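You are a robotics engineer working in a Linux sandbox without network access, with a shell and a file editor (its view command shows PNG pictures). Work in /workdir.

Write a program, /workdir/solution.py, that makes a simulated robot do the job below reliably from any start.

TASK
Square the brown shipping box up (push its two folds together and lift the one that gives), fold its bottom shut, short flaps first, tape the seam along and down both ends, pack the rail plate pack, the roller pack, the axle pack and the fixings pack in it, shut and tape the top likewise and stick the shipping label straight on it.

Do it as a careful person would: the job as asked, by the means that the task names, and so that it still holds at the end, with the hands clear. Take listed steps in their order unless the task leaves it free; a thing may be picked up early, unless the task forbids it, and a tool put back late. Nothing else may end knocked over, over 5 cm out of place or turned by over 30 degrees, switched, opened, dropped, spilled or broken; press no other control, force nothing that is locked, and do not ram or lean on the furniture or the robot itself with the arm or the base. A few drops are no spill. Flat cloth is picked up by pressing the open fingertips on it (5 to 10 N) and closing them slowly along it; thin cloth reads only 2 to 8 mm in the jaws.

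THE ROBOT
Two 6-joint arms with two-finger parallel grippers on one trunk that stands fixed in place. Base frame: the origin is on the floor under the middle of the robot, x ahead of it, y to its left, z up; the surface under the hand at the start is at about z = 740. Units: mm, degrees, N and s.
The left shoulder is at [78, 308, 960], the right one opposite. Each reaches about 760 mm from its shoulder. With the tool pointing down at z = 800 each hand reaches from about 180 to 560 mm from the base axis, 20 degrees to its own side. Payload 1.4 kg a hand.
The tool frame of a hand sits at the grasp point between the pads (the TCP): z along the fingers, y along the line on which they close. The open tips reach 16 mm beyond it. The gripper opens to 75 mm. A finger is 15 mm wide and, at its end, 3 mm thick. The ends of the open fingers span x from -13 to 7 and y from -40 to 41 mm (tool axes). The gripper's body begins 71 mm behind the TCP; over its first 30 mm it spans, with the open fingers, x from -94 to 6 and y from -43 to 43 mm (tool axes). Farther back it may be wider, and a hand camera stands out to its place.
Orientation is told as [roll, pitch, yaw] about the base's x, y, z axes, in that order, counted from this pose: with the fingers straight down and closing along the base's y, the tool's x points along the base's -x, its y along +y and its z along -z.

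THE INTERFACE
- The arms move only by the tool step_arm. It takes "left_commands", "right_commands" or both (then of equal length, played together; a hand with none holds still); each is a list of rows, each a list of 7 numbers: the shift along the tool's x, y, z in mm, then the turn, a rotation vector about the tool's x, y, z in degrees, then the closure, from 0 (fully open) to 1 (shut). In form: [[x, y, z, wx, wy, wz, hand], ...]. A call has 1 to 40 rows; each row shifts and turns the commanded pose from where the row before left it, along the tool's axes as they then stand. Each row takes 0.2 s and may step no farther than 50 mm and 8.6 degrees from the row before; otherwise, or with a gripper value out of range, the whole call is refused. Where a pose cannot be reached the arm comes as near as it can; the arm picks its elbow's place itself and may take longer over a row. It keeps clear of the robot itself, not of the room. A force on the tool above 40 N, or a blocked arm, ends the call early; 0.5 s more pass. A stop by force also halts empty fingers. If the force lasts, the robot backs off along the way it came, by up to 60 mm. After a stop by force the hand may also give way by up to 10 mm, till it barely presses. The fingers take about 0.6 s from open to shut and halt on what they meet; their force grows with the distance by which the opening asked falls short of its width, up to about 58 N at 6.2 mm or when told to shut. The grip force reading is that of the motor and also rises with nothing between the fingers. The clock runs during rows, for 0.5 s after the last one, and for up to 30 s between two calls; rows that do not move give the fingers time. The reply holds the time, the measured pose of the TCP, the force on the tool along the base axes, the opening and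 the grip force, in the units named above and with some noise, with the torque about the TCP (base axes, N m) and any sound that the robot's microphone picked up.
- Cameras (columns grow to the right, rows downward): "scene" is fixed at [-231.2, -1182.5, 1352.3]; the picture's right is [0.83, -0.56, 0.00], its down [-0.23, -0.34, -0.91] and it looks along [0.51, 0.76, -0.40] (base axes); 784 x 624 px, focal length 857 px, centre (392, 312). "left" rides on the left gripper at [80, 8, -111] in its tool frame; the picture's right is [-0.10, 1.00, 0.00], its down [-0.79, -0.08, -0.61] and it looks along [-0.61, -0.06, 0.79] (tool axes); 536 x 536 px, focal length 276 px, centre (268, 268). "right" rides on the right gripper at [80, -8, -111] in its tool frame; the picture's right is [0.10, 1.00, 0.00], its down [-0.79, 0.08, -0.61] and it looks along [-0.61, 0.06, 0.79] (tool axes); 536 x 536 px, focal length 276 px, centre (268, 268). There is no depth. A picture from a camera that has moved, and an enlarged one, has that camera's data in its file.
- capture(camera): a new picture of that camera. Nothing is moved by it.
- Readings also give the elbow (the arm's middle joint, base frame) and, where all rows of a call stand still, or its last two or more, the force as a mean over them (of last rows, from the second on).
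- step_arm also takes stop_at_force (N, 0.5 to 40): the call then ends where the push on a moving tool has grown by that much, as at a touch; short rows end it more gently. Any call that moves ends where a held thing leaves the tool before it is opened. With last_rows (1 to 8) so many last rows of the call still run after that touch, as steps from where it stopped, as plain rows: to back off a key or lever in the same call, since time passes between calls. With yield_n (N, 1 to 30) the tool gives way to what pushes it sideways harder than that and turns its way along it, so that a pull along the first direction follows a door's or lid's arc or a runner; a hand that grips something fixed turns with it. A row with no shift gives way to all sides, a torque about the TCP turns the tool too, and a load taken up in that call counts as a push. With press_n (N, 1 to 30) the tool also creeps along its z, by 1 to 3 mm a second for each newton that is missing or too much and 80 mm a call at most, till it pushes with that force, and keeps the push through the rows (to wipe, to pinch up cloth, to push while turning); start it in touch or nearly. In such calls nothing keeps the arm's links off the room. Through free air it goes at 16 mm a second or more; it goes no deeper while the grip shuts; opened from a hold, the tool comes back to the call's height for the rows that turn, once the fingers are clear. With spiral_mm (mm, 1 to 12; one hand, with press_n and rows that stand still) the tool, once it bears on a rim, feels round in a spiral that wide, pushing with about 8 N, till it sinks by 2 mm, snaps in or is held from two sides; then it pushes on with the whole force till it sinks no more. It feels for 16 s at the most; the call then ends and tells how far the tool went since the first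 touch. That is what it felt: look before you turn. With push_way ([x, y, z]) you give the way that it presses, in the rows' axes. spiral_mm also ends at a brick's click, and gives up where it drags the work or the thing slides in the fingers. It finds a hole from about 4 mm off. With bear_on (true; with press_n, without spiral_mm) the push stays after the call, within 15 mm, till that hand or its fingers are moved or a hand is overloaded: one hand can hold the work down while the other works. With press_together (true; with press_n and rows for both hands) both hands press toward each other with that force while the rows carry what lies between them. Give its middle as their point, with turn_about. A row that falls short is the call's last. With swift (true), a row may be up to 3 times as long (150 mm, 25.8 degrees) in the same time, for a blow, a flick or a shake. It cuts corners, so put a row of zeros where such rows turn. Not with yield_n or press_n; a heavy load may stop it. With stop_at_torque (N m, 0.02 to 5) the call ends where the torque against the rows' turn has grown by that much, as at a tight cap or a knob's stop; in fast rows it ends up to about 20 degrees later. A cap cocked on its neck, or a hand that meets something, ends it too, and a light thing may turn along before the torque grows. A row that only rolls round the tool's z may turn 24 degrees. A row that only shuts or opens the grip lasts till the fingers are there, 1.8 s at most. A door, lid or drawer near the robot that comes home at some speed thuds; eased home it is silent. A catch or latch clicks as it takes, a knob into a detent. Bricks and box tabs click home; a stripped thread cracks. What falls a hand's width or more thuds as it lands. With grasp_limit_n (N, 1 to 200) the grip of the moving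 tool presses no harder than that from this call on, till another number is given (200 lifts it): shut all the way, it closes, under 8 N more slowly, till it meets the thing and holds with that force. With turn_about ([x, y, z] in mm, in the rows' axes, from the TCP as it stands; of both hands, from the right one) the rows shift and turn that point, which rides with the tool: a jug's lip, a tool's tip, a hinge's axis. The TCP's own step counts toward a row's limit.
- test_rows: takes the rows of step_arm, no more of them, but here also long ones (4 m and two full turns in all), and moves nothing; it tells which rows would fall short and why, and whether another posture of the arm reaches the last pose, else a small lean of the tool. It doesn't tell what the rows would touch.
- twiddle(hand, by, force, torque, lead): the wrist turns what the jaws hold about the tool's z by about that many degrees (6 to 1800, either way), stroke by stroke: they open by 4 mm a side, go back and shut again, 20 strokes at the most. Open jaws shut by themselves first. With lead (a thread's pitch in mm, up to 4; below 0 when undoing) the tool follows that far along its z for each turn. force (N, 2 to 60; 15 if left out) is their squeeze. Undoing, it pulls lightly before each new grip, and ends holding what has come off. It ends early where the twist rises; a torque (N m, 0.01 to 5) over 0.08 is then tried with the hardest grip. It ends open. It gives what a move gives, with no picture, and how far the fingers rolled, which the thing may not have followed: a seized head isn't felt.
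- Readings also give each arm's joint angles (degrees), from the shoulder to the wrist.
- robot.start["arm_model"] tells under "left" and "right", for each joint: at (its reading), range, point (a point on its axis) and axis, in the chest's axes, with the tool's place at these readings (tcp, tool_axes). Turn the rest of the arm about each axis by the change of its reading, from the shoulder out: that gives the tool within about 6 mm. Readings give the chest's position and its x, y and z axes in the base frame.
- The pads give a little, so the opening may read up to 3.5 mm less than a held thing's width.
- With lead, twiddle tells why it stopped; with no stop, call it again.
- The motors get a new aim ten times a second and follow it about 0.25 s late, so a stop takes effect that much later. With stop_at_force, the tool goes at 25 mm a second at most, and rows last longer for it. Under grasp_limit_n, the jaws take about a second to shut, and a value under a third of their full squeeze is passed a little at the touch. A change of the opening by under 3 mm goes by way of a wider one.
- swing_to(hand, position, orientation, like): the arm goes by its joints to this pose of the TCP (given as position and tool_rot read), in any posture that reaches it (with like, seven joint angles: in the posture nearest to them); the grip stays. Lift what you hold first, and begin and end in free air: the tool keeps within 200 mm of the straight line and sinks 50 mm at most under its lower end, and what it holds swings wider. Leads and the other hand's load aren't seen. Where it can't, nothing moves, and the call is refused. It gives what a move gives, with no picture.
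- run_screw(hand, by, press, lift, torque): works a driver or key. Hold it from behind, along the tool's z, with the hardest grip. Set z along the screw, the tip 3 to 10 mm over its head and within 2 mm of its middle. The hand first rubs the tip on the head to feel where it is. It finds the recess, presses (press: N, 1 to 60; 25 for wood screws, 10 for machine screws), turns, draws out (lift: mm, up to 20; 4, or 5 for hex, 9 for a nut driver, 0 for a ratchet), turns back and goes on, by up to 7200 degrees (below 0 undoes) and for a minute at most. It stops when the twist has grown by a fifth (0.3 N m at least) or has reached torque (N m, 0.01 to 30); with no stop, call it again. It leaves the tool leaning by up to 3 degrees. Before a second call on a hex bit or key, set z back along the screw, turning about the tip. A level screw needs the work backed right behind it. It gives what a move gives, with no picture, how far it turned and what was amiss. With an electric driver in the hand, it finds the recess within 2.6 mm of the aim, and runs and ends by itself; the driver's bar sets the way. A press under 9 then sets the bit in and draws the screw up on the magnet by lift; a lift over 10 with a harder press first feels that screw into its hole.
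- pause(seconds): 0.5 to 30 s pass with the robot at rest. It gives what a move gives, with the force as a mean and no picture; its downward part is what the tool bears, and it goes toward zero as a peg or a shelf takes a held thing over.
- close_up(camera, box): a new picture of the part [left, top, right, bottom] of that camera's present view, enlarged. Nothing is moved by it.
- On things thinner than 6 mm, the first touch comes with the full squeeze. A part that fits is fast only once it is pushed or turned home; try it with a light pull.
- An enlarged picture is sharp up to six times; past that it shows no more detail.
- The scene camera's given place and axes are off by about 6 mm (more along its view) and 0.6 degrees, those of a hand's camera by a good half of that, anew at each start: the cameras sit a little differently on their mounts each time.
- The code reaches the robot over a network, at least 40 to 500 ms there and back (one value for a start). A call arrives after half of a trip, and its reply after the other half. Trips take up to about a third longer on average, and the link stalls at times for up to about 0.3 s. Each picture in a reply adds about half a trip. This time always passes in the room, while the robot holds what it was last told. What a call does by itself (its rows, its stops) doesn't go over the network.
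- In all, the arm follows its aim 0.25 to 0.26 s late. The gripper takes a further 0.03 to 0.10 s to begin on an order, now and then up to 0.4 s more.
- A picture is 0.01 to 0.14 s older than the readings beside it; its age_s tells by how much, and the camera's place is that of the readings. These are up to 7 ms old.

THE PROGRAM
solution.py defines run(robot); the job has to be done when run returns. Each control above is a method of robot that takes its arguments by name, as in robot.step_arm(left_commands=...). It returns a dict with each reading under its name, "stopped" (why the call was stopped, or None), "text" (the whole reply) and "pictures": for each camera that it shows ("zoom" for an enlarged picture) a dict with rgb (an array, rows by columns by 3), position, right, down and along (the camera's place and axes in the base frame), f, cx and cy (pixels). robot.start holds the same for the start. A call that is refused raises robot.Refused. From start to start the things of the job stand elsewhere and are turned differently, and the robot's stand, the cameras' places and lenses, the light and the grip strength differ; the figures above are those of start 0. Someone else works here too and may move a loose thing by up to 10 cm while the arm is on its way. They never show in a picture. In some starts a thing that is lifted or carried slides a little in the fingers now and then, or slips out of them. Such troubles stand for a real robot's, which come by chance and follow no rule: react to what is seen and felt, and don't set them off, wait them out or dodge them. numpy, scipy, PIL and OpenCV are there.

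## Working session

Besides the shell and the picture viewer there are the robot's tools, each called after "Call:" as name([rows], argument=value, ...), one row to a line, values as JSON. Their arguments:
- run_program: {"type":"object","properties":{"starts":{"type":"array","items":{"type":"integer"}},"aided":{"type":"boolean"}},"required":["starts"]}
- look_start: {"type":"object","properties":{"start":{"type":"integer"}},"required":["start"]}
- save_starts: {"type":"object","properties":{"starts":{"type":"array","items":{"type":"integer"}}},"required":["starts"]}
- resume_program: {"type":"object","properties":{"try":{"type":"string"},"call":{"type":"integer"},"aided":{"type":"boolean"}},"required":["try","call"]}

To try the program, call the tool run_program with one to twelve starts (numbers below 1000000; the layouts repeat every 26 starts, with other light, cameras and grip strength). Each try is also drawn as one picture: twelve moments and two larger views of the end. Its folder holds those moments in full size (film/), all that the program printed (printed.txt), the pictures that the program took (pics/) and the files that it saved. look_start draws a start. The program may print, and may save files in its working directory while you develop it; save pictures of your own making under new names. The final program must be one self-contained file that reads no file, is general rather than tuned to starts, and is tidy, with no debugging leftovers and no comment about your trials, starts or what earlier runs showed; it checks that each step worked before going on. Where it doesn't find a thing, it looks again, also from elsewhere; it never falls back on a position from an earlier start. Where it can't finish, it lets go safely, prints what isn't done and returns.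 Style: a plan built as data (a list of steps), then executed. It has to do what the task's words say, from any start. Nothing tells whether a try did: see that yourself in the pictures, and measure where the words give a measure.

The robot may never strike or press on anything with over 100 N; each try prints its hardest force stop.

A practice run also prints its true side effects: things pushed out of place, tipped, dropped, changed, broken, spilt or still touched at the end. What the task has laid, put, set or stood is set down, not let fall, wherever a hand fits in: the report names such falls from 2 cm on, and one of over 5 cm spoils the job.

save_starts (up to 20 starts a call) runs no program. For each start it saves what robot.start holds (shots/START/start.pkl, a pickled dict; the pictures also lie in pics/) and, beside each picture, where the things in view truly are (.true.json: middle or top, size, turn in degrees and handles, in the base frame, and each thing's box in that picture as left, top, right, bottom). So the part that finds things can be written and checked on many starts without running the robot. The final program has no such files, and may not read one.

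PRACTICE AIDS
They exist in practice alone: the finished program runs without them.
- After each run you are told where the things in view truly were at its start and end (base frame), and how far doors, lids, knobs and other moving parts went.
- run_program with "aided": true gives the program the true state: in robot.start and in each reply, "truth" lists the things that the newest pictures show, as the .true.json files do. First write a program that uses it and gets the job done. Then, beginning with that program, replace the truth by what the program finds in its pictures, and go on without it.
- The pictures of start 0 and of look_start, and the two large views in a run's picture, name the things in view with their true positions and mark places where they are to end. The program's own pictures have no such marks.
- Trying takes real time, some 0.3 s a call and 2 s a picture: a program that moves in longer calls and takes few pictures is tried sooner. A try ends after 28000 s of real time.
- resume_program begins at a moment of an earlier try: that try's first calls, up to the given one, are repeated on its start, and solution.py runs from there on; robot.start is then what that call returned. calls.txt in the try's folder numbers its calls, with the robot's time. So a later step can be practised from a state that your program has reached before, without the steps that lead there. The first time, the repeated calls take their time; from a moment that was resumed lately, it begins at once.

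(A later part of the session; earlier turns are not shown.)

Call:
run_program(starts=[231,270,271,273,276,279,281,283,285,288,290])

```text
start 231: the program ran to its end; ended at 1360 s after 643 calls; force stops 0; side effects: none; picture: runs/088_start231/film.png
truly, at the start (base frame, mm): rail plate pack middle [459.0, 122.0, 754.0], turned 1.0 degrees; brown shipping box inside top [326.0, -260.0, 828.0], turned -83.0 degrees; roller pack middle [395.0, -57.0, 755.0], turned 72.0 degrees; axle pack middle [634.0, -212.0, 751.0], turned -79.0 degrees; fixings pack middle [374.0, 208.0, 757.0], turned 175.0 degrees; shipping label middle [521.0, 4.0, 815.0], turned -87.0 degrees; brown shipping box left bottom flap middle [277.0, -231.0, 749.0], turned to 0.0 degrees (shut 90.0, open 0.0); brown shipping box front bottom flap middle [277.0, -267.0, 742.0], turned to 0.0 degrees (shut 90.0, open 0.0); brown shipping box left wall middle [366.0, -220.0, 749.0], turned to 2.0 degrees (shut 90.0, open 0.0); brown shipping box back bottom flap middle [299.0, -435.0, 752.0], turned to 0.0 degrees (shut 90.0, open 0.0); brown shipping box left top flap middle [455.0, -208.0, 749.0], turned to 0.0 degrees (shut 90.0, open 0.0); brown shipping box front top flap middle [464.0, -243.0, 742.0], turned to 0.0 degrees (shut 90.0, open 0.0); brown shipping box back wall middle [392.0, -423.0, 752.0], turned to 178.0 degrees (shut 90.0, open 0.0); brown shipping box right bottom flap middle [307.0, -469.0, 745.0], turned to -0.0 degrees (shut 90.0, open 0.0); brown shipping box right wall middle [397.0, -458.0, 745.0], turned to 2.0 degrees (shut 90.0, open 0.0); brown shipping box back top flap middle [485.0, -411.0, 752.0], turned to 0.0 degrees (shut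 90.0, open 0.0)
truly, at the end (base frame, mm): brown shipping box middle [464.0, -152.0, 792.0], turned -63.0 degrees; shipping label middle [337.0, -206.0, 845.0], turned -153.0 degrees; brown shipping box right top flap middle [424.0, -265.0, 839.0], turned to 90.0 degrees (shut 90.0, open 0.0); brown shipping box back top flap middle [351.0, -217.0, 843.0], turned to 90.0 degrees (shut 90.0, open 0.0); brown shipping box right wall middle [444.0, -302.0, 792.0], turned to 88.2 degrees (shut 90.0, open 0.0); brown shipping box back wall middle [312.0, -237.0, 792.0], turned to 91.8 degrees (shut 90.0, open 0.0); brown shipping box front top flap middle [426.0, -172.0, 843.0], turned to 90.3 degrees (shut 90.0, open 0.0); brown shipping box left top flap middle [353.0, -124.0, 836.0], turned to 94.3 degrees (shut 90.0, open 0.0); brown shipping box back bottom flap middle [351.0, -217.0, 742.0], turned to 90.0 degrees (shut 90.0, open 0.0)
truly, parts that move: brown shipping box left bottom flap turns from 90 (shut) to 0 (open) degrees: 0 at the start, 0 to 153 on the way, 89.7 at the end; brown shipping box front bottom flap turns from 90 (shut) to 0 (open) degrees: 0 at the start, -1.4 to 90.3 on the way, 90 at the end; brown shipping box left wall turns from 90 (shut) to 0 (open) degrees: 2 at the start, 2 to 132.6 on the way, 88.2 at the end; brown shipping box back bottom flap turns from 90 (shut) to 0 (open) degrees: 0 at the start, -1 to 90.3 on the way, 90 at the end; brown shipping box left top flap turns from 90 (shut) to 0 (open) degrees: 0 at the start, -0.1 to 155.1 on the way, 94.3 at the end; brown shipping box front top flap turns from 90 (shut) to 0 (open) degrees: 0 at the start, -0.3 to 90.4 on the way, 90.3 at the end; brown shipping box back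 wall turns from 90 (shut) to 0 (open) degrees: 178 at the start, 47.4 to 178 on the way, 91.8 at the end; brown shipping box right bottom flap turns from 90 (shut) to 0 (open) degrees: -0 at the start, -0 to 150.9 on the way, 89.7 at the end
Trouble: the axle pack has turned in the fingers
Trouble: stopped in row 2 (left hand): the held thing left the tool; the commanded pose is now the measured one
Trouble: the tape gun has slipped
The box is packed, taped and labelled.

start 270: the program ran to its end; ended at 1135 s after 563 calls; force stops 0; side effects: none; picture: runs/088_start270/film.png
truly, at the start (base frame, mm): brown shipping box middle [447.0, -71.0, 742.0], turned -100.0 degrees; rail plate pack middle [502.0, 234.0, 754.0], turned -9.0 degrees; brown shipping box inside top [403.0, -64.0, 828.0], turned -100.0 degrees; roller pack middle [292.0, 145.0, 755.0], turned 153.0 degrees; axle pack middle [253.0, 15.0, 751.0], turned -91.0 degrees; fixings pack middle [340.0, 296.0, 757.0], turned -12.0 degrees; shipping label middle [570.0, 120.0, 815.0], turned -90.0 degrees; brown shipping box front bottom flap middle [355.0, -55.0, 742.0], turned to 0.0 degrees (shut 90.0, open 0.0); brown shipping box left bottom flap middle [365.0, -21.0, 749.0], turned to 0.0 degrees (shut 90.0, open 0.0); brown shipping box back bottom flap middle [326.0, -223.0, 752.0], turned to 0.0 degrees (shut 90.0, open 0.0); brown shipping box left wall middle [453.0, -36.0, 749.0], turned to 2.0 degrees (shut 90.0, open 0.0); brown shipping box right bottom flap middle [324.0, -258.0, 745.0], turned to -0.0 degrees (shut 90.0, open 0.0); label feeder middle [596.0, 120.0, 777.0], turned -90.0 degrees; brown shipping box back wall middle [419.0, -239.0,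 752.0], turned to 178.0 degrees (shut 90.0, open 0.0); brown shipping box right wall middle [413.0, -273.0, 745.0], turned to 2.0 degrees (shut 90.0, open 0.0); brown shipping box left top flap middle [542.0, -51.0, 749.0], turned to 0.0 degrees (shut 90.0, open 0.0)
truly, at the end (base frame, mm): brown shipping box middle [454.0, -104.0, 792.0], turned -55.0 degrees; shipping label middle [341.0, -180.0, 845.0], turned -145.0 degrees; brown shipping box right top flap middle [428.0, -221.0, 839.0], turned to 90.0 degrees (shut 90.0, open 0.0); brown shipping box back top flap middle [350.0, -183.0, 843.0], turned to 90.1 degrees (shut 90.0, open 0.0); red tape gun middle [422.0, -538.0, 769.0], turned 11.0 degrees; brown shipping box right wall middle [454.0, -256.0, 792.0], turned to 88.3 degrees (shut 90.0, open 0.0); brown shipping box back wall middle [314.0, -207.0, 792.0], turned to 91.7 degrees (shut 90.0, open 0.0); brown shipping box front top flap middle [419.0, -129.0, 843.0], turned to 90.2 degrees (shut 90.0, open 0.0); brown shipping box left top flap middle [340.0, -90.0, 836.0], turned to 93.7 degrees (shut 90.0, open 0.0); label feeder middle [596.0, 120.0, 777.0], turned -90.0 degrees; brown shipping box left wall middle [315.0, -56.0, 792.0], turned to 88.3 degrees (shut 90.0, open 0.0)
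truly, parts that move: brown shipping box front bottom flap turns from 90 (shut) to 0 (open) degrees: 0 at the start, -1.5 to 90.4 on the way, 90 at the end; brown shipping box left bottom flap turns from 90 (shut) to 0 (open) degrees: 0 at the start, 0 to 153 on the way, 89.7 at the end; brown shipping box back bottom flap turns from 90 (shut) to 0 (open) degrees: 0 at the start, -1.5 to 90.4 on the way, 90 at the end; brown shipping box left wall turns from 90 (shut) to 0 (open) degrees: 2 at the start, 2 to 133.9 on the way, 88.3 at the end; brown shipping box right bottom flap turns from 90 (shut) to 0 (open) degrees: -0 at the start, -0 to 152.6 on the way, 89.7 at the end; brown shipping box back wall turns from 90 (shut) to 0 (open) degrees: 178 at the start, 46.1 to 178 on the way, 91.7 at the end; brown shipping box right wall turns from 90 (shut) to 0 (open) degrees: 2 at the start, 2 to 133.9 on the way, 88.3 at the end; brown shipping box left top flap turns from 90 (shut) to 0 (open) degrees: 0 at the start, 0 to 154.1 on the way, 93.7 at the end
Trouble: stopped in row 10 (left hand): the held thing left the tool; the commanded pose is now the measured one
Trouble: stopped in row 4 (left hand): the held thing left the tool; the commanded pose is now the measured one
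The box is packed, taped and labelled.

start 271: the program ran to its end; ended at 1461 s after 619 calls; force stops 0; side effects: none; picture: runs/088_start271/film.png
truly, at the start (base frame, mm): brown shipping box middle [517.0, -124.0, 742.0], turned -94.0 degrees; rail plate pack middle [622.0, 241.0, 754.0], turned 12.0 degrees; brown shipping box inside top [472.0, -122.0, 828.0], turned -94.0 degrees; roller pack middle [427.0, 121.0, 755.0], turned -127.0 degrees; axle pack middle [571.0, 65.0, 751.0], turned 122.0 degrees; fixings pack middle [465.0, 229.0, 757.0], turned 130.0 degrees; shipping label middle [728.0, 0.0, 815.0], turned -64.0 degrees; brown shipping box front bottom flap middle [423.0, -119.0, 742.0], turned to 0.0 degrees (shut 90.0, open 0.0); brown shipping box left bottom flap middle [429.0, -84.0, 749.0], turned to 0.0 degrees (shut 90.0, open 0.0); brown shipping box back bottom flap middle [413.0, -288.0, 752.0], turned to 0.0 degrees (shut 90.0, open 0.0); brown shipping box right bottom flap middle [414.0, -323.0, 745.0], turned to -0.0 degrees (shut 90.0, open 0.0); brown shipping box left wall middle [519.0, -89.0, 749.0], turned to 2.0 degrees (shut 90.0, open 0.0); brown shipping box back wall middle [506.0, -294.0, 752.0], turned to 178.0 degrees (shut 90.0, open 0.0); brown shipping box left top flap middle [609.0, -95.0, 749.0], turned to 0.0 degrees (shut 90.0, open 0.0); brown shipping box front top flap middle [610.0, -130.0, 742.0], turned to 0.0 degrees (shut 90.0, open 0.0); brown shipping box back top flap middle [600.0, -300.0, 752.0], turned to 0.0 degrees (shut 90.0, open 0.0)
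truly, at the end (base frame, mm): brown shipping box middle [511.0, -179.0, 792.0], turned -64.0 degrees; shipping label middle [383.0, -240.0, 845.0], turned -154.0 degrees; brown shipping box back top flap middle [397.0, -242.0, 843.0], turned to 90.1 degrees (shut 90.0, open 0.0); brown shipping box right top flap middle [469.0, -291.0, 839.0], turned to 89.9 degrees (shut 90.0, open 0.0); brown shipping box back wall middle [358.0, -261.0, 792.0], turned to 91.8 degrees (shut 90.0, open 0.0); brown shipping box right wall middle [489.0, -329.0, 792.0], turned to 88.2 degrees (shut 90.0, open 0.0); brown shipping box front top flap middle [473.0, -198.0, 843.0], turned to 90.2 degrees (shut 90.0, open 0.0); brown shipping box left top flap middle [401.0, -149.0, 838.0], turned to 92.0 degrees (shut 90.0, open 0.0); brown shipping box back bottom flap middle [397.0, -242.0, 742.0], turned to 90.0 degrees (shut 90.0, open 0.0); brown shipping box left wall middle [380.0, -111.0, 792.0], turned to 88.2 degrees (shut 90.0, open 0.0)
truly, parts that move: brown shipping box front bottom flap turns from 90 (shut) to 0 (open) degrees: 0 at the start, 0 to 90.4 on the way, 90 at the end; brown shipping box left bottom flap turns from 90 (shut) to 0 (open) degrees: 0 at the start, 0 to 153 on the way, 89.7 at the end; brown shipping box back bottom flap turns from 90 (shut) to 0 (open) degrees: 0 at the start, 0 to 90.4 on the way, 90 at the end; brown shipping box right bottom flap turns from 90 (shut) to 0 (open) degrees: -0 at the start, -0 to 153.3 on the way, 89.7 at the end; brown shipping box left wall turns from 90 (shut) to 0 (open) degrees: 2 at the start, 2 to 134.5 on the way, 88.2 at the end; brown shipping box back wall turns from 90 (shut) to 0 (open) degrees: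 178 at the start, 45.5 to 178 on the way, 91.8 at the end; brown shipping box left top flap turns from 90 (shut) to 0 (open) degrees: 0 at the start, 0 to 151.3 on the way, 92 at the end; brown shipping box front top flap turns from 90 (shut) to 0 (open) degrees: 0 at the start, -1.5 to 90.3 on the way, 90.2 at the end
Trouble: the roller pack is no longer where it was
The box is packed, taped and labelled.

start 273: the program ran to its end; ended at 1632 s after 923 calls; force stops 0; side effects: none; picture: runs/088_start273/film.png
truly, at the start (base frame, mm): brown shipping box middle [482.0, -98.0, 742.0], turned -105.0 degrees; rail plate pack middle [492.0, 109.0, 754.0], turned -1.0 degrees; brown shipping box inside top [439.0, -86.0, 828.0], turned -105.0 degrees; roller pack middle [410.0, 210.0, 755.0], turned -82.0 degrees; axle pack middle [548.0, 333.0, 751.0], turned 0.0 degrees; fixings pack middle [445.0, 373.0, 757.0], turned 117.0 degrees; shipping label middle [688.0, 111.0, 815.0], turned -94.0 degrees; brown shipping box front bottom flap middle [391.0, -73.0, 742.0], turned to 0.0 degrees (shut 90.0, open 0.0); brown shipping box left bottom flap middle [404.0, -40.0, 749.0], turned to 0.0 degrees (shut 90.0, open 0.0); brown shipping box back bottom flap middle [347.0, -237.0, 752.0], turned to 0.0 degrees (shut 90.0, open 0.0); brown shipping box left wall middle [491.0, -64.0, 749.0], turned to 2.0 degrees (shut 90.0, open 0.0); brown shipping box right bottom flap middle [341.0, -272.0, 745.0], turned to -0.0 degrees (shut 90.0, open 0.0); brown shipping box back wall middle [437.0, -262.0, 752.0], turned to 178.0 degrees (shut 90.0, open 0.0); brown shipping box left top flap middle [578.0, -87.0, 749.0], turned to 0.0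 degrees (shut 90.0, open 0.0); brown shipping box front top flap middle [572.0, -122.0, 742.0], turned to 0.0 degrees (shut 90.0, open 0.0); brown shipping box back top flap middle [528.0, -286.0, 752.0], turned to 0.0 degrees (shut 90.0, open 0.0)
truly, at the end (base frame, mm): brown shipping box middle [349.0, -204.0, 876.0], turned -49.0 degrees; rail plate pack middle [418.0, 461.0, 754.0], turned 24.0 degrees; brown shipping box inside top [415.0, -146.0, 921.0], turned -49.0 degrees; roller pack middle [410.0, 210.0, 755.0], turned -82.0 degrees; axle pack middle [548.0, 333.0, 751.0], turned 0.0 degrees; fixings pack middle [445.0, 373.0, 757.0], turned 117.0 degrees; shipping label middle [688.0, 111.0, 815.0], turned -94.0 degrees; brown shipping box front bottom flap middle [382.0, -175.0, 927.0], turned to 90.3 degrees (shut 90.0, open 0.0); brown shipping box right bottom flap middle [470.0, -207.0, 922.0], turned to 91.3 degrees (shut 90.0, open 0.0); brown shipping box right wall middle [497.0, -241.0, 876.0], turned to 87.7 degrees (shut 90.0, open 0.0); brown shipping box back bottom flap middle [452.0, -123.0, 927.0], turned to 90.3 degrees (shut 90.0, open 0.0); red tape gun middle [480.0, -481.0, 769.0], turned 42.0 degrees; brown shipping box left wall middle [337.0, -57.0, 876.0], turned to 87.7 degrees (shut 90.0, open 0.0); brown shipping box left bottom flap middle [364.0, -91.0, 921.0], turned to 92.4 degrees (shut 90.0, open 0.0); brown shipping box front top flap middle [350.0, -203.0, 783.0], turned to 1.0 degrees (shut 90.0, open 0.0); brown shipping box right top flap middle [497.0, -241.0, 787.0], turned to 0.0 degrees (shut 90.0, open 0.0)
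truly, parts that move: brown shipping box front bottom flap turns from 90 (shut) to 0 (open) degrees: 0 at the start, 0 to 90.3 on the way, 90.3 at the end; brown shipping box left bottom flap turns from 90 (shut) to 0 (open) degrees: 0 at the start, 0 to 152.2 on the way, 92.4 at the end; brown shipping box back bottom flap turns from 90 (shut) to 0 (open) degrees: 0 at the start, 0 to 90.3 on the way, 90.3 at the end; brown shipping box left wall turns from 90 (shut) to 0 (open) degrees: 2 at the start, 2 to 134.5 on the way, 87.7 at the end; brown shipping box right bottom flap turns from 90 (shut) to 0 (open) degrees: -0 at the start, -0 to 150.6 on the way, 91.3 at the end; brown shipping box back wall turns from 90 (shut) to 0 (open) degrees: 178 at the start, 45.5 to 178 on the way, 92.3 at the end; brown shipping box left top flap turns from 90 (shut) to 0 (open) degrees: 0 at the start, 0 to 0 on the way, -0 at the end; brown shipping box front top flap turns from 90 (shut) to 0 (open) degrees: 0 at the start, -2.3 to 1 on the way, 1 at the end
Trouble: the tape does not run along the whole seam and down both ends
Trouble: the tape does not run along the whole seam and down both ends
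Trouble: the tape does not run along the whole seam and down both ends
Trouble: the tape does not run along the whole seam and down both ends
Trouble: the tape does not run along the whole seam and down both ends
Trouble: the tape does not run along the whole seam and down both ends
Not done: tape the bottom; turn the box over; put the rail plate pack in; see that the rail plate pack lies right; put the roller pack in; see that the roller pack lies right; put the axle pack in; see that the axle pack lies right; put the fixings pack in; see that the fixings pack lies right; fold the top's short flaps; turn the box for shutting its top; fold the top's far long flap; fold the top's near long flap; tape the top; stick the label on; see that the label is straight; put the tape gun back; take the hands clear

start 276: the program ran to its end; ended at 1195 s after 573 calls; force stops 0; side effects: none; picture: runs/088_start276/film.png
truly, at the start (base frame, mm): rail plate pack middle [424.0, -34.0, 754.0], turned -174.0 degrees; brown shipping box inside top [377.0, -229.0, 828.0], turned -76.0 degrees; roller pack middle [506.0, 88.0, 755.0], turned -36.0 degrees; axle pack middle [391.0, 187.0, 751.0], turned 179.0 degrees; fixings pack middle [651.0, 176.0, 757.0], turned 95.0 degrees; shipping label middle [669.0, -29.0, 815.0], turned -125.0 degrees; brown shipping box left bottom flap middle [324.0, -206.0, 749.0], turned to 0.0 degrees (shut 90.0, open 0.0); brown shipping box front bottom flap middle [329.0, -241.0, 742.0], turned to 0.0 degrees (shut 90.0, open 0.0); brown shipping box left wall middle [412.0, -185.0, 749.0], turned to 2.0 degrees (shut 90.0, open 0.0); brown shipping box left top flap middle [499.0, -163.0, 749.0], turned to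 0.0 degrees (shut 90.0, open 0.0); brown shipping box front top flap middle [511.0, -196.0, 742.0], turned to 0.0 degrees (shut 90.0, open 0.0); brown shipping box back bottom flap middle [370.0, -406.0, 752.0], turned to 0.0 degrees (shut 90.0, open 0.0); brown shipping box back wall middle [461.0, -384.0, 752.0], turned to 178.0 degrees (shut 90.0, open 0.0); brown shipping box right bottom flap middle [382.0, -439.0, 745.0], turned to -0.0 degrees (shut 90.0, open 0.0); brown shipping box back top flap middle [552.0, -361.0, 752.0], turned to 0.0 degrees (shut 90.0, open 0.0); label feeder middle [690.0, -44.0, 777.0], turned -125.0 degrees
truly, at the end (base frame, mm): brown shipping box middle [470.0, -107.0, 792.0], turned -54.0 degrees; shipping label middle [360.0, -184.0, 845.0], turned -144.0 degrees; brown shipping box right top flap middle [447.0, -224.0, 839.0], turned to 90.0 degrees (shut 90.0, open 0.0); brown shipping box back top flap middle [368.0, -187.0, 843.0], turned to 90.2 degrees (shut 90.0, open 0.0); brown shipping box back wall middle [333.0, -213.0, 792.0], turned to 91.8 degrees (shut 90.0, open 0.0); brown shipping box right wall middle [473.0, -258.0, 792.0], turned to 88.2 degrees (shut 90.0, open 0.0); brown shipping box front top flap middle [435.0, -132.0, 843.0], turned to 90.2 degrees (shut 90.0, open 0.0); brown shipping box left top flap middle [356.0, -95.0, 837.0], turned to 93.1 degrees (shut 90.0, open 0.0); brown shipping box left wall middle [330.0, -61.0, 792.0], turned to 88.2 degrees (shut 90.0, open 0.0)
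truly, parts that move: brown shipping box left bottom flap turns from 90 (shut) to 0 (open) degrees: 0 at the start, 0 to 152.9 on the way, 89.7 at the end; brown shipping box front bottom flap turns from 90 (shut) to 0 (open) degrees: 0 at the start, 0 to 90.3 on the way, 90 at the end; brown shipping box left wall turns from 90 (shut) to 0 (open) degrees: 2 at the start, 2 to 132.6 on the way, 88.2 at the end; brown shipping box left top flap turns from 90 (shut) to 0 (open) degrees: 0 at the start, 0 to 153.1 on the way, 93.1 at the end; brown shipping box front top flap turns from 90 (shut) to 0 (open) degrees: 0 at the start, -5 to 90.4 on the way, 90.2 at the end; brown shipping box back bottom flap turns from 90 (shut) to 0 (open) degrees: 0 at the start, 0 to 90.4 on the way, 90 at the end; brown shipping box back wall turns from 90 (shut) to 0 (open) degrees: 178 at the start, 47.4 to 178 on the way, 91.8 at the end; brown shipping box right bottom flap turns from 90 (shut) to 0 (open) degrees: -0 at the start, -0 to 153 on the way, 89.7 at the end
Trouble: stopped in row 6 (right hand): the held thing left the tool; the commanded pose is now the measured one
The box is packed, taped and labelled.

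start 279: the program ran to its end; ended at 1096 s after 559 calls; force stops 0; side effects: none; picture: runs/088_start279/film.png
truly, at the start (base frame, mm): brown shipping box middle [495.0, -165.0, 742.0], turned -90.0 degrees; rail plate pack middle [466.0, 56.0, 754.0], turned -139.0 degrees; brown shipping box inside top [450.0, -165.0, 828.0], turned -90.0 degrees; roller pack middle [584.0, 218.0, 755.0], turned 150.0 degrees; axle pack middle [428.0, 258.0, 751.0], turned 18.0 degrees; fixings pack middle [353.0, 27.0, 757.0], turned -92.0 degrees; shipping label middle [670.0, 70.0, 815.0], turned -90.0 degrees; brown shipping box left bottom flap middle [405.0, -130.0, 749.0], turned to 0.0 degrees (shut 90.0, open 0.0); brown shipping box front bottom flap middle [401.0, -165.0, 742.0], turned to 0.0 degrees (shut 90.0, open 0.0); brown shipping box left wall middle [495.0, -130.0, 749.0], turned to 2.0 degrees (shut 90.0, open 0.0); brown shipping box back bottom flap middle [401.0, -335.0, 752.0], turned to 0.0 degrees (shut 90.0, open 0.0); brown shipping box right bottom flap middle [405.0, -370.0, 745.0], turned to -0.0 degrees (shut 90.0, open 0.0); brown shipping box back wall middle [495.0, -335.0, 752.0], turned to 178.0 degrees (shut 90.0, open 0.0); brown shipping box left top flap middle [585.0, -130.0, 749.0], turned to 0.0 degrees (shut 90.0, open 0.0); brown shipping box front top flap middle [589.0, -165.0, 742.0], turned to 0.0 degrees (shut 90.0, open 0.0); brown shipping box right wall middle [495.0, -370.0, 745.0], turned to 2.0 degrees (shut 90.0, open 0.0)
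truly, at the end (base frame, mm): brown shipping box middle [467.0, -106.0, 792.0], turned -54.0 degrees; shipping label middle [356.0, -180.0, 845.0], turned -144.0 degrees; brown shipping box right top flap middle [444.0, -224.0, 839.0], turned to 90.0 degrees (shut 90.0, open 0.0); brown shipping box back top flap middle [365.0, -187.0, 843.0], turned to 90.2 degrees (shut 90.0, open 0.0); brown shipping box back wall middle [330.0, -212.0, 792.0], turned to 91.7 degrees (shut 90.0, open 0.0); brown shipping box right wall middle [470.0, -258.0, 792.0], turned to 88.3 degrees (shut 90.0, open 0.0); brown shipping box front top flap middle [432.0, -132.0, 843.0], turned to 90.2 degrees (shut 90.0, open 0.0); red tape gun middle [517.0, -588.0, 769.0], turned 11.0 degrees; brown shipping box left top flap middle [353.0, -95.0, 836.0], turned to 93.8 degrees (shut 90.0, open 0.0); brown shipping box left wall middle [327.0, -61.0, 792.0], turned to 88.3 degrees (shut 90.0, open 0.0)
truly, parts that move: brown shipping box left bottom flap turns from 90 (shut) to 0 (open) degrees: 0 at the start, 0 to 152.2 on the way, 89.7 at the end; brown shipping box front bottom flap turns from 90 (shut) to 0 (open) degrees: 0 at the start, -1 to 90.3 on the way, 90 at the end; brown shipping box left wall turns from 90 (shut) to 0 (open) degrees: 2 at the start, 2 to 135 on the way, 88.3 at the end; brown shipping box back bottom flap turns from 90 (shut) to 0 (open) degrees: 0 at the start, -1.2 to 90.4 on the way, 90 at the end; brown shipping box right bottom flap turns from 90 (shut) to 0 (open) degrees: -0 at the start, -0 to 152.8 on the way, 89.7 at the end; brown shipping box back wall turns from 90 (shut) to 0 (open) degrees: 178 at the start, 45 to 178 on the way, 91.7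 at the end; brown shipping box left top flap turns from 90 (shut) to 0 (open) degrees: 0 at the start, 0 to 154.2 on the way, 93.8 at the end; brown shipping box front top flap turns from 90 (shut) to 0 (open) degrees: 0 at the start, -0.2 to 90.4 on the way, 90.2 at the end
Trouble: a pose was out of reach
Trouble: stopped in row 8 (left hand): the held thing left the tool; the commanded pose is now the measured one
The box is packed, taped and labelled.

start 281: the program ran to its end; ended at 1170 s after 563 calls; force stops 0; side effects: none; picture: runs/088_start281/film.png
truly, at the start (base frame, mm): rail plate pack middle [451.0, 241.0, 754.0], turned -11.0 degrees; brown shipping box inside top [443.0, -144.0, 828.0], turned -63.0 degrees; roller pack middle [717.0, 240.0, 755.0], turned -25.0 degrees; axle pack middle [542.0, 134.0, 751.0], turned -54.0 degrees; fixings pack middle [421.0, 83.0, 757.0], turned 36.0 degrees; shipping label middle [693.0, 100.0, 815.0], turned -100.0 degrees; brown shipping box left bottom flap middle [387.0, -133.0, 749.0], turned to 0.0 degrees (shut 90.0, open 0.0); brown shipping box front bottom flap middle [399.0, -166.0, 742.0], turned to 0.0 degrees (shut 90.0, open 0.0); brown shipping box left wall middle [466.0, -92.0, 749.0], turned to 2.0 degrees (shut 90.0, open 0.0); brown shipping box left top flap middle [546.0, -50.0, 749.0], turned to 0.0 degrees (shut 90.0, open 0.0); brown shipping box back bottom flap middle [477.0, -317.0, 752.0], turned to 0.0 degrees (shut 90.0, open 0.0); brown shipping box front top flap middle [566.0, -80.0, 742.0], turned to 0.0 degrees (shut 90.0, open 0.0); brown shipping box back wall middle [561.0, -274.0, 752.0], turned to 178.0 degrees (shut 90.0, open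 0.0); brown shipping box right bottom flap middle [497.0, -346.0, 745.0], turned to -0.0 degrees (shut 90.0, open 0.0); brown shipping box right wall middle [577.0, -305.0, 745.0], turned to 2.0 degrees (shut 90.0, open 0.0); brown shipping box back top flap middle [644.0, -231.0, 752.0], turned to 0.0 degrees (shut 90.0, open 0.0)
truly, at the end (base frame, mm): brown shipping box middle [462.0, -100.0, 792.0], turned -53.0 degrees; shipping label middle [354.0, -178.0, 845.0], turned -143.0 degrees; brown shipping box right top flap middle [440.0, -218.0, 839.0], turned to 89.9 degrees (shut 90.0, open 0.0); brown shipping box back top flap middle [361.0, -183.0, 843.0], turned to 90.2 degrees (shut 90.0, open 0.0); brown shipping box back wall middle [326.0, -209.0, 792.0], turned to 91.7 degrees (shut 90.0, open 0.0); brown shipping box right wall middle [467.0, -252.0, 792.0], turned to 88.3 degrees (shut 90.0, open 0.0); brown shipping box front top flap middle [427.0, -126.0, 843.0], turned to 90.2 degrees (shut 90.0, open 0.0); brown shipping box left top flap middle [347.0, -91.0, 837.0], turned to 93.1 degrees (shut 90.0, open 0.0); brown shipping box back bottom flap middle [361.0, -183.0, 742.0], turned to 90.0 degrees (shut 90.0, open 0.0); brown shipping box left wall middle [320.0, -57.0, 792.0], turned to 88.3 degrees (shut 90.0, open 0.0)
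truly, parts that move: brown shipping box left bottom flap turns from 90 (shut) to 0 (open) degrees: 0 at the start, 0 to 152 on the way, 89.7 at the end; brown shipping box front bottom flap turns from 90 (shut) to 0 (open) degrees: 0 at the start, 0 to 90.3 on the way, 90 at the end; brown shipping box left wall turns from 90 (shut) to 0 (open) degrees: 2 at the start, 2 to 134.9 on the way, 88.3 at the end; brown shipping box left top flap turns from 90 (shut) to 0 (open) degrees: 0 at the start, 0 to 153 on the way, 93.1 at the end; brown shipping box back bottom flap turns from 90 (shut) to 0 (open) degrees: 0 at the start, 0 to 90.3 on the way, 90 at the end; brown shipping box front top flap turns from 90 (shut) to 0 (open) degrees: 0 at the start, -1.4 to 90.3 on the way, 90.2 at the end; brown shipping box back wall turns from 90 (shut) to 0 (open) degrees: 178 at the start, 45.1 to 178 on the way, 91.7 at the end; brown shipping box right bottom flap turns from 90 (shut) to 0 (open) degrees: -0 at the start, -0 to 150.7 on the way, 89.7 at the end
Trouble: the axle pack is no longer where it was
Trouble: the roller pack has turned in the fingers
The box is packed, taped and labelled.

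start 283: the program ran to its end; ended at 1596 s after 804 calls; force stops 0; side effects: none; picture: runs/088_start283/film.png
truly, at the start (base frame, mm): rail plate pack middle [459.0, 122.0, 754.0], turned 1.0 degrees; brown shipping box inside top [326.0, -260.0, 828.0], turned -83.0 degrees; roller pack middle [395.0, -57.0, 755.0], turned 72.0 degrees; axle pack middle [635.0, -212.0, 751.0], turned -79.0 degrees; fixings pack middle [374.0, 208.0, 757.0], turned 175.0 degrees; shipping label middle [521.0, 4.0, 815.0], turned -87.0 degrees; brown shipping box left bottom flap middle [277.0, -231.0, 749.0], turned to 0.0 degrees (shut 90.0, open 0.0); brown shipping box front bottom flap middle [278.0, -267.0, 742.0], turned to 0.0 degrees (shut 90.0, open 0.0); brown shipping box left wall middle [366.0, -220.0, 749.0], turned to 2.0 degrees (shut 90.0, open 0.0); brown shipping box back bottom flap middle [299.0, -435.0, 752.0], turned to 0.0 degrees (shut 90.0, open 0.0); brown shipping box back wall middle [392.0, -423.0, 752.0], turned to 178.0 degrees (shut 90.0, open 0.0); brown shipping box right bottom flap middle [308.0, -469.0, 745.0], turned to -0.0 degrees (shut 90.0, open 0.0); brown shipping box left top flap middle [455.0, -208.0, 749.0], turned to 0.0 degrees (shut 90.0, open 0.0); brown shipping box front top flap middle [464.0, -243.0, 742.0], turned to 0.0 degrees (shut 90.0, open 0.0); brown shipping box right wall middle [397.0, -458.0, 745.0], turned to 2.0 degrees (shut 90.0, open 0.0); brown shipping box back top flap middle [485.0, -411.0, 752.0], turned to 0.0 degrees (shut 90.0, open 0.0)
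truly, at the end (base frame, mm): brown shipping box middle [466.0, -151.0, 792.0], turned -62.0 degrees; shipping label middle [343.0, -214.0, 845.0], turned -152.0 degrees; brown shipping box right top flap middle [427.0, -264.0, 839.0], turned to 89.9 degrees (shut 90.0, open 0.0); brown shipping box back top flap middle [353.0, -218.0, 843.0], turned to 90.1 degrees (shut 90.0, open 0.0); brown shipping box right wall middle [448.0, -302.0, 792.0], turned to 88.2 degrees (shut 90.0, open 0.0); brown shipping box back wall middle [315.0, -238.0, 792.0], turned to 91.8 degrees (shut 90.0, open 0.0); brown shipping box front top flap middle [428.0, -172.0, 843.0], turned to 90.2 degrees (shut 90.0, open 0.0); brown shipping box left top flap middle [354.0, -125.0, 837.0], turned to 93.2 degrees (shut 90.0, open 0.0)
truly, parts that move: brown shipping box left bottom flap turns from 90 (shut) to 0 (open) degrees: 0 at the start, 0 to 153.9 on the way, 89.7 at the end; brown shipping box front bottom flap turns from 90 (shut) to 0 (open) degrees: 0 at the start, -1.5 to 90.4 on the way, 90 at the end; brown shipping box left wall turns from 90 (shut) to 0 (open) degrees: 2 at the start, 2 to 132.9 on the way, 88.2 at the end; brown shipping box back bottom flap turns from 90 (shut) to 0 (open) degrees: 0 at the start, -1.5 to 90.4 on the way, 90 at the end; brown shipping box back wall turns from 90 (shut) to 0 (open) degrees: 178 at the start, 47.1 to 178 on the way, 91.8 at the end; brown shipping box right bottom flap turns from 90 (shut) to 0 (open) degrees: -0 at the start, -0 to 152.3 on the way, 89.7 at the end; brown shipping box left top flap turns from 90 (shut) to 0 (open) degrees: 0 at the start, 0 to 153.1 on the way, 93.2 at the end; brown shipping box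 front top flap turns from 90 (shut) to 0 (open) degrees: 0 at the start, -2.8 to 90.4 on the way, 90.2 at the end
Trouble: stopped in row 25 (right hand): the held thing left the tool; the commanded pose is now the measured one
Trouble: the tape gun has slipped
Trouble: stopped in row 1 (right hand): the held thing left the tool; the commanded pose is now the measured one
Trouble: stopped in row 4 (left hand): the held thing left the tool; the commanded pose is now the measured one
Trouble: stopped in row 6 (right hand): the held thing left the tool; the commanded pose is now the measured one
The box is packed, taped and labelled.

start 285: the program ran to its end; ended at 1134 s after 558 calls; force stops 0; side effects: none; picture: runs/088_start285/film.png
truly, at the start (base frame, mm): brown shipping box middle [395.0, -215.0, 742.0], turned -90.0 degrees; rail plate pack middle [345.0, -25.0, 754.0], turned 0.0 degrees; brown shipping box inside top [350.0, -215.0, 828.0], turned -90.0 degrees; roller pack middle [312.0, 68.0, 755.0], turned -3.0 degrees; axle pack middle [482.0, 81.0, 751.0], turned -14.0 degrees; fixings pack middle [341.0, 200.0, 757.0], turned 5.0 degrees; shipping label middle [570.0, 20.0, 815.0], turned -90.0 degrees; brown shipping box left bottom flap middle [305.0, -180.0, 749.0], turned to 0.0 degrees (shut 90.0, open 0.0); brown shipping box front bottom flap middle [301.0, -215.0, 742.0], turned to 0.0 degrees (shut 90.0, open 0.0); brown shipping box left wall middle [395.0, -180.0, 749.0], turned to 2.0 degrees (shut 90.0, open 0.0); brown shipping box back bottom flap middle [301.0, -385.0, 752.0], turned to 0.0 degrees (shut 90.0, open 0.0); brown shipping box left top flap middle [485.0, -180.0, 749.0], turned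 to 0.0 degrees (shut 90.0, open 0.0); brown shipping box back wall middle [395.0, -385.0, 752.0], turned to 178.0 degrees (shut 90.0, open 0.0); brown shipping box front top flap middle [489.0, -215.0, 742.0], turned to 0.0 degrees (shut 90.0, open 0.0); brown shipping box right bottom flap middle [305.0, -420.0, 745.0], turned to -0.0 degrees (shut 90.0, open 0.0); brown shipping box right wall middle [395.0, -420.0, 745.0], turned to 2.0 degrees (shut 90.0, open 0.0)
truly, at the end (base frame, mm): brown shipping box middle [479.0, -161.0, 792.0], turned -69.0 degrees; shipping label middle [351.0, -211.0, 845.0], turned -159.0 degrees; brown shipping box right top flap middle [425.0, -268.0, 839.0], turned to 89.9 degrees (shut 90.0, open 0.0); brown shipping box back top flap middle [358.0, -211.0, 843.0], turned to 90.0 degrees (shut 90.0, open 0.0); brown shipping box right wall middle [441.0, -308.0, 792.0], turned to 88.3 degrees (shut 90.0, open 0.0); brown shipping box back wall middle [318.0, -227.0, 792.0], turned to 91.7 degrees (shut 90.0, open 0.0); brown shipping box front top flap middle [438.0, -176.0, 843.0], turned to 90.2 degrees (shut 90.0, open 0.0); brown shipping box left top flap middle [372.0, -120.0, 837.0], turned to 92.4 degrees (shut 90.0, open 0.0); red tape gun middle [419.0, -646.0, 769.0], turned 11.0 degrees
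truly, parts that move: brown shipping box left bottom flap turns from 90 (shut) to 0 (open) degrees: 0 at the start, 0 to 153.8 on the way, 89.7 at the end; brown shipping box front bottom flap turns from 90 (shut) to 0 (open) degrees: 0 at the start, -0.9 to 90.4 on the way, 90 at the end; brown shipping box left wall turns from 90 (shut) to 0 (open) degrees: 2 at the start, 2 to 133.2 on the way, 88.3 at the end; brown shipping box back bottom flap turns from 90 (shut) to 0 (open) degrees: 0 at the start, -0.7 to 90.4 on the way, 90 at the end; brown shipping box left top flap turns from 90 (shut) to 0 (open) degrees: 0 at the start, 0 to 152.2 on the way, 92.4 at the end; brown shipping box back wall turns from 90 (shut) to 0 (open) degrees: 178 at the start, 46.8 to 178 on the way, 91.7 at the end; brown shipping box front top flap turns from 90 (shut) to 0 (open) degrees: 0 at the start, -1.7 to 90.4 on the way, 90.2 at the end; brown shipping box right bottom flap turns from 90 (shut) to 0 (open) degrees: -0 at the start, -0 to 152.1 on the way, 89.7 at the end
The box is packed, taped and labelled.

start 288: the program ran to its end; ended at 1036 s after 543 calls; force stops 0; side effects: none; picture: runs/088_start288/film.png
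truly, at the start (base frame, mm): rail plate pack middle [421.0, 72.0, 754.0], turned 174.0 degrees; brown shipping box inside top [385.0, -162.0, 828.0], turned -75.0 degrees; roller pack middle [397.0, 161.0, 755.0], turned 19.0 degrees; axle pack middle [502.0, 164.0, 751.0], turned 88.0 degrees; fixings pack middle [419.0, 299.0, 757.0], turned 63.0 degrees; shipping label middle [655.0, 160.0, 815.0], turned -70.0 degrees; brown shipping box left bottom flap middle [332.0, -140.0, 749.0], turned to 0.0 degrees (shut 90.0, open 0.0); brown shipping box front bottom flap middle [338.0, -175.0, 742.0], turned to 0.0 degrees (shut 90.0, open 0.0); brown shipping box left wall middle [419.0, -116.0, 749.0], turned to 2.0 degrees (shut 90.0, open 0.0); brown shipping box left top flap middle [506.0, -93.0, 749.0], turned to 0.0 degrees (shut 90.0, open 0.0); brown shipping box front top flap middle [519.0, -126.0, 742.0], turned to 0.0 degrees (shut 90.0, open 0.0); brown shipping box back bottom flap middle [382.0, -339.0, 752.0], turned to 0.0 degrees (shut 90.0, open 0.0); brown shipping box back wall middle [473.0, -314.0, 752.0], turned to 178.0 degrees (shut 90.0, open 0.0); brown shipping box right bottom flap middle [395.0, -372.0, 745.0], turned to -0.0 degrees (shut 90.0, open 0.0); brown shipping box right wall middle [482.0, -348.0, 745.0], turned to 2.0 degrees (shut 90.0, open 0.0); brown shipping box back top flap middle [563.0, -290.0, 752.0], turned to 0.0 degrees (shut 90.0, open 0.0)
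truly, at the end (base frame, mm): brown shipping box middle [452.0, -110.0, 792.0], turned -53.0 degrees; shipping label middle [341.0, -183.0, 845.0], turned -143.0 degrees; brown shipping box right top flap middle [432.0, -227.0, 839.0], turned to 89.9 degrees (shut 90.0, open 0.0); brown shipping box back top flap middle [352.0, -193.0, 843.0], turned to 90.2 degrees (shut 90.0, open 0.0); brown shipping box back wall middle [317.0, -219.0, 792.0], turned to 91.8 degrees (shut 90.0, open 0.0); brown shipping box right wall middle [459.0, -261.0, 792.0], turned to 88.2 degrees (shut 90.0, open 0.0); brown shipping box front top flap middle [418.0, -136.0, 843.0], turned to 90.2 degrees (shut 90.0, open 0.0); red tape gun middle [514.0, -558.0, 769.0], turned -10.0 degrees; brown shipping box left top flap middle [338.0, -101.0, 836.0], turned to 93.6 degrees (shut 90.0, open 0.0); brown shipping box back bottom flap middle [352.0, -193.0, 742.0], turned to 90.0 degrees (shut 90.0, open 0.0); brown shipping box left wall middle [311.0, -67.0, 792.0], turned to 88.2 degrees (shut 90.0, open 0.0)
truly, parts that move: brown shipping box left bottom flap turns from 90 (shut) to 0 (open) degrees: 0 at the start, 0 to 154.9 on the way, 89.7 at the end; brown shipping box front bottom flap turns from 90 (shut) to 0 (open) degrees: 0 at the start, -1.5 to 90.4 on the way, 90 at the end; brown shipping box left wall turns from 90 (shut) to 0 (open) degrees: 2 at the start, 2 to 134 on the way, 88.2 at the end; brown shipping box left top flap turns from 90 (shut) to 0 (open) degrees: 0 at the start, 0 to 154 on the way, 93.6 at the end; brown shipping box front top flap turns from 90 (shut) to 0 (open) degrees: 0 at the start, -4.6 to 90.3 on the way, 90.2 at the end; brown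 shipping box back bottom flap turns from 90 (shut) to 0 (open) degrees: 0 at the start, -1.5 to 90.4 on the way, 90 at the end; brown shipping box back wall turns from 90 (shut) to 0 (open) degrees: 178 at the start, 46 to 178 on the way, 91.8 at the end; brown shipping box right bottom flap turns from 90 (shut) to 0 (open) degrees: -0 at the start, -0 to 153.1 on the way, 89.7 at the end
The box is packed, taped and labelled.

start 290: the program ran to its end; ended at 1088 s after 567 calls; force stops 0; side effects: none; picture: runs/088_start290/film.png
truly, at the start (base frame, mm): rail plate pack middle [355.0, 59.0, 754.0], turned 6.0 degrees; brown shipping box inside top [297.0, -120.0, 828.0], turned -86.0 degrees; roller pack middle [234.0, 142.0, 755.0], turned 167.0 degrees; axle pack middle [237.0, 275.0, 751.0], turned -145.0 degrees; fixings pack middle [346.0, 243.0, 757.0], turned 150.0 degrees; shipping label middle [496.0, 199.0, 815.0], turned -91.0 degrees; brown shipping box left wall middle [339.0, -82.0, 749.0], turned to 2.0 degrees (shut 90.0, open 0.0); brown shipping box left bottom flap middle [250.0, -88.0, 749.0], turned to 0.0 degrees (shut 90.0, open 0.0); brown shipping box front bottom flap middle [248.0, -123.0, 742.0], turned to 0.0 degrees (shut 90.0, open 0.0); brown shipping box left top flap middle [429.0, -76.0, 749.0], turned to 0.0 degrees (shut 90.0, open 0.0); brown shipping box front top flap middle [435.0, -111.0, 742.0], turned to 0.0 degrees (shut 90.0, open 0.0); brown shipping box back wall middle [352.0, -287.0, 752.0], turned to 178.0 degrees (shut 90.0, open 0.0); brown shipping box back bottom flap middle [259.0, -292.0, 752.0], turned to 0.0 degrees (shut 90.0, open 0.0); brown shipping box back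 top flap middle [446.0, -281.0, 752.0], turned to 0.0 degrees (shut 90.0, open 0.0); brown shipping box right wall middle [354.0, -322.0, 745.0], turned to 2.0 degrees (shut 90.0, open 0.0); brown shipping box right bottom flap middle [265.0, -327.0, 745.0], turned to -0.0 degrees (shut 90.0, open 0.0)
truly, at the end (base frame, mm): brown shipping box middle [435.0, -142.0, 792.0], turned -54.0 degrees; shipping label middle [322.0, -218.0, 845.0], turned -145.0 degrees; brown shipping box right top flap middle [411.0, -259.0, 839.0], turned to 90.0 degrees (shut 90.0, open 0.0); brown shipping box back top flap middle [332.0, -222.0, 843.0], turned to 90.1 degrees (shut 90.0, open 0.0); brown shipping box right wall middle [437.0, -293.0, 792.0], turned to 88.3 degrees (shut 90.0, open 0.0); red tape gun middle [398.0, -520.0, 769.0], turned 21.0 degrees; brown shipping box back wall middle [297.0, -247.0, 792.0], turned to 91.7 degrees (shut 90.0, open 0.0); brown shipping box front top flap middle [400.0, -167.0, 843.0], turned to 90.3 degrees (shut 90.0, open 0.0); label feeder middle [522.0, 199.0, 777.0], turned -91.0 degrees; brown shipping box left top flap middle [321.0, -130.0, 836.0], turned to 93.6 degrees (shut 90.0, open 0.0); brown shipping box left wall middle [295.0, -95.0, 792.0], turned to 88.3 degrees (shut 90.0, open 0.0)
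truly, parts that move: brown shipping box left wall turns from 90 (shut) to 0 (open) degrees: 2 at the start, 2 to 133.4 on the way, 88.3 at the end; brown shipping box left bottom flap turns from 90 (shut) to 0 (open) degrees: 0 at the start, 0 to 153 on the way, 89.7 at the end; brown shipping box front bottom flap turns from 90 (shut) to 0 (open) degrees: 0 at the start, -1.5 to 90.4 on the way, 90 at the end; brown shipping box left top flap turns from 90 (shut) to 0 (open) degrees: 0 at the start, 0 to 153.8 on the way, 93.6 at the end; brown shipping box front top flap turns from 90 (shut) to 0 (open) degrees: 0 at the start, -2.1 to 90.4 on the way, 90.3 at the end; brown shipping box back wall turns from 90 (shut) to 0 (open) degrees: 178 at the start, 46.6 to 178 on the way, 91.7 at the end; brown shipping box back bottom flap turns from 90 (shut) to 0 (open) degrees: 0 at the start, -1.5 to 90.4 on the way, 90 at the end; brown shipping box back top flap turns from 90 (shut) to 0 (open) degrees: 0 at the start, 0 to 90.3 on the way, 90.1 at the end
Trouble: the rail plate pack is no longer where it was
The box is packed, taped and labelled.
```

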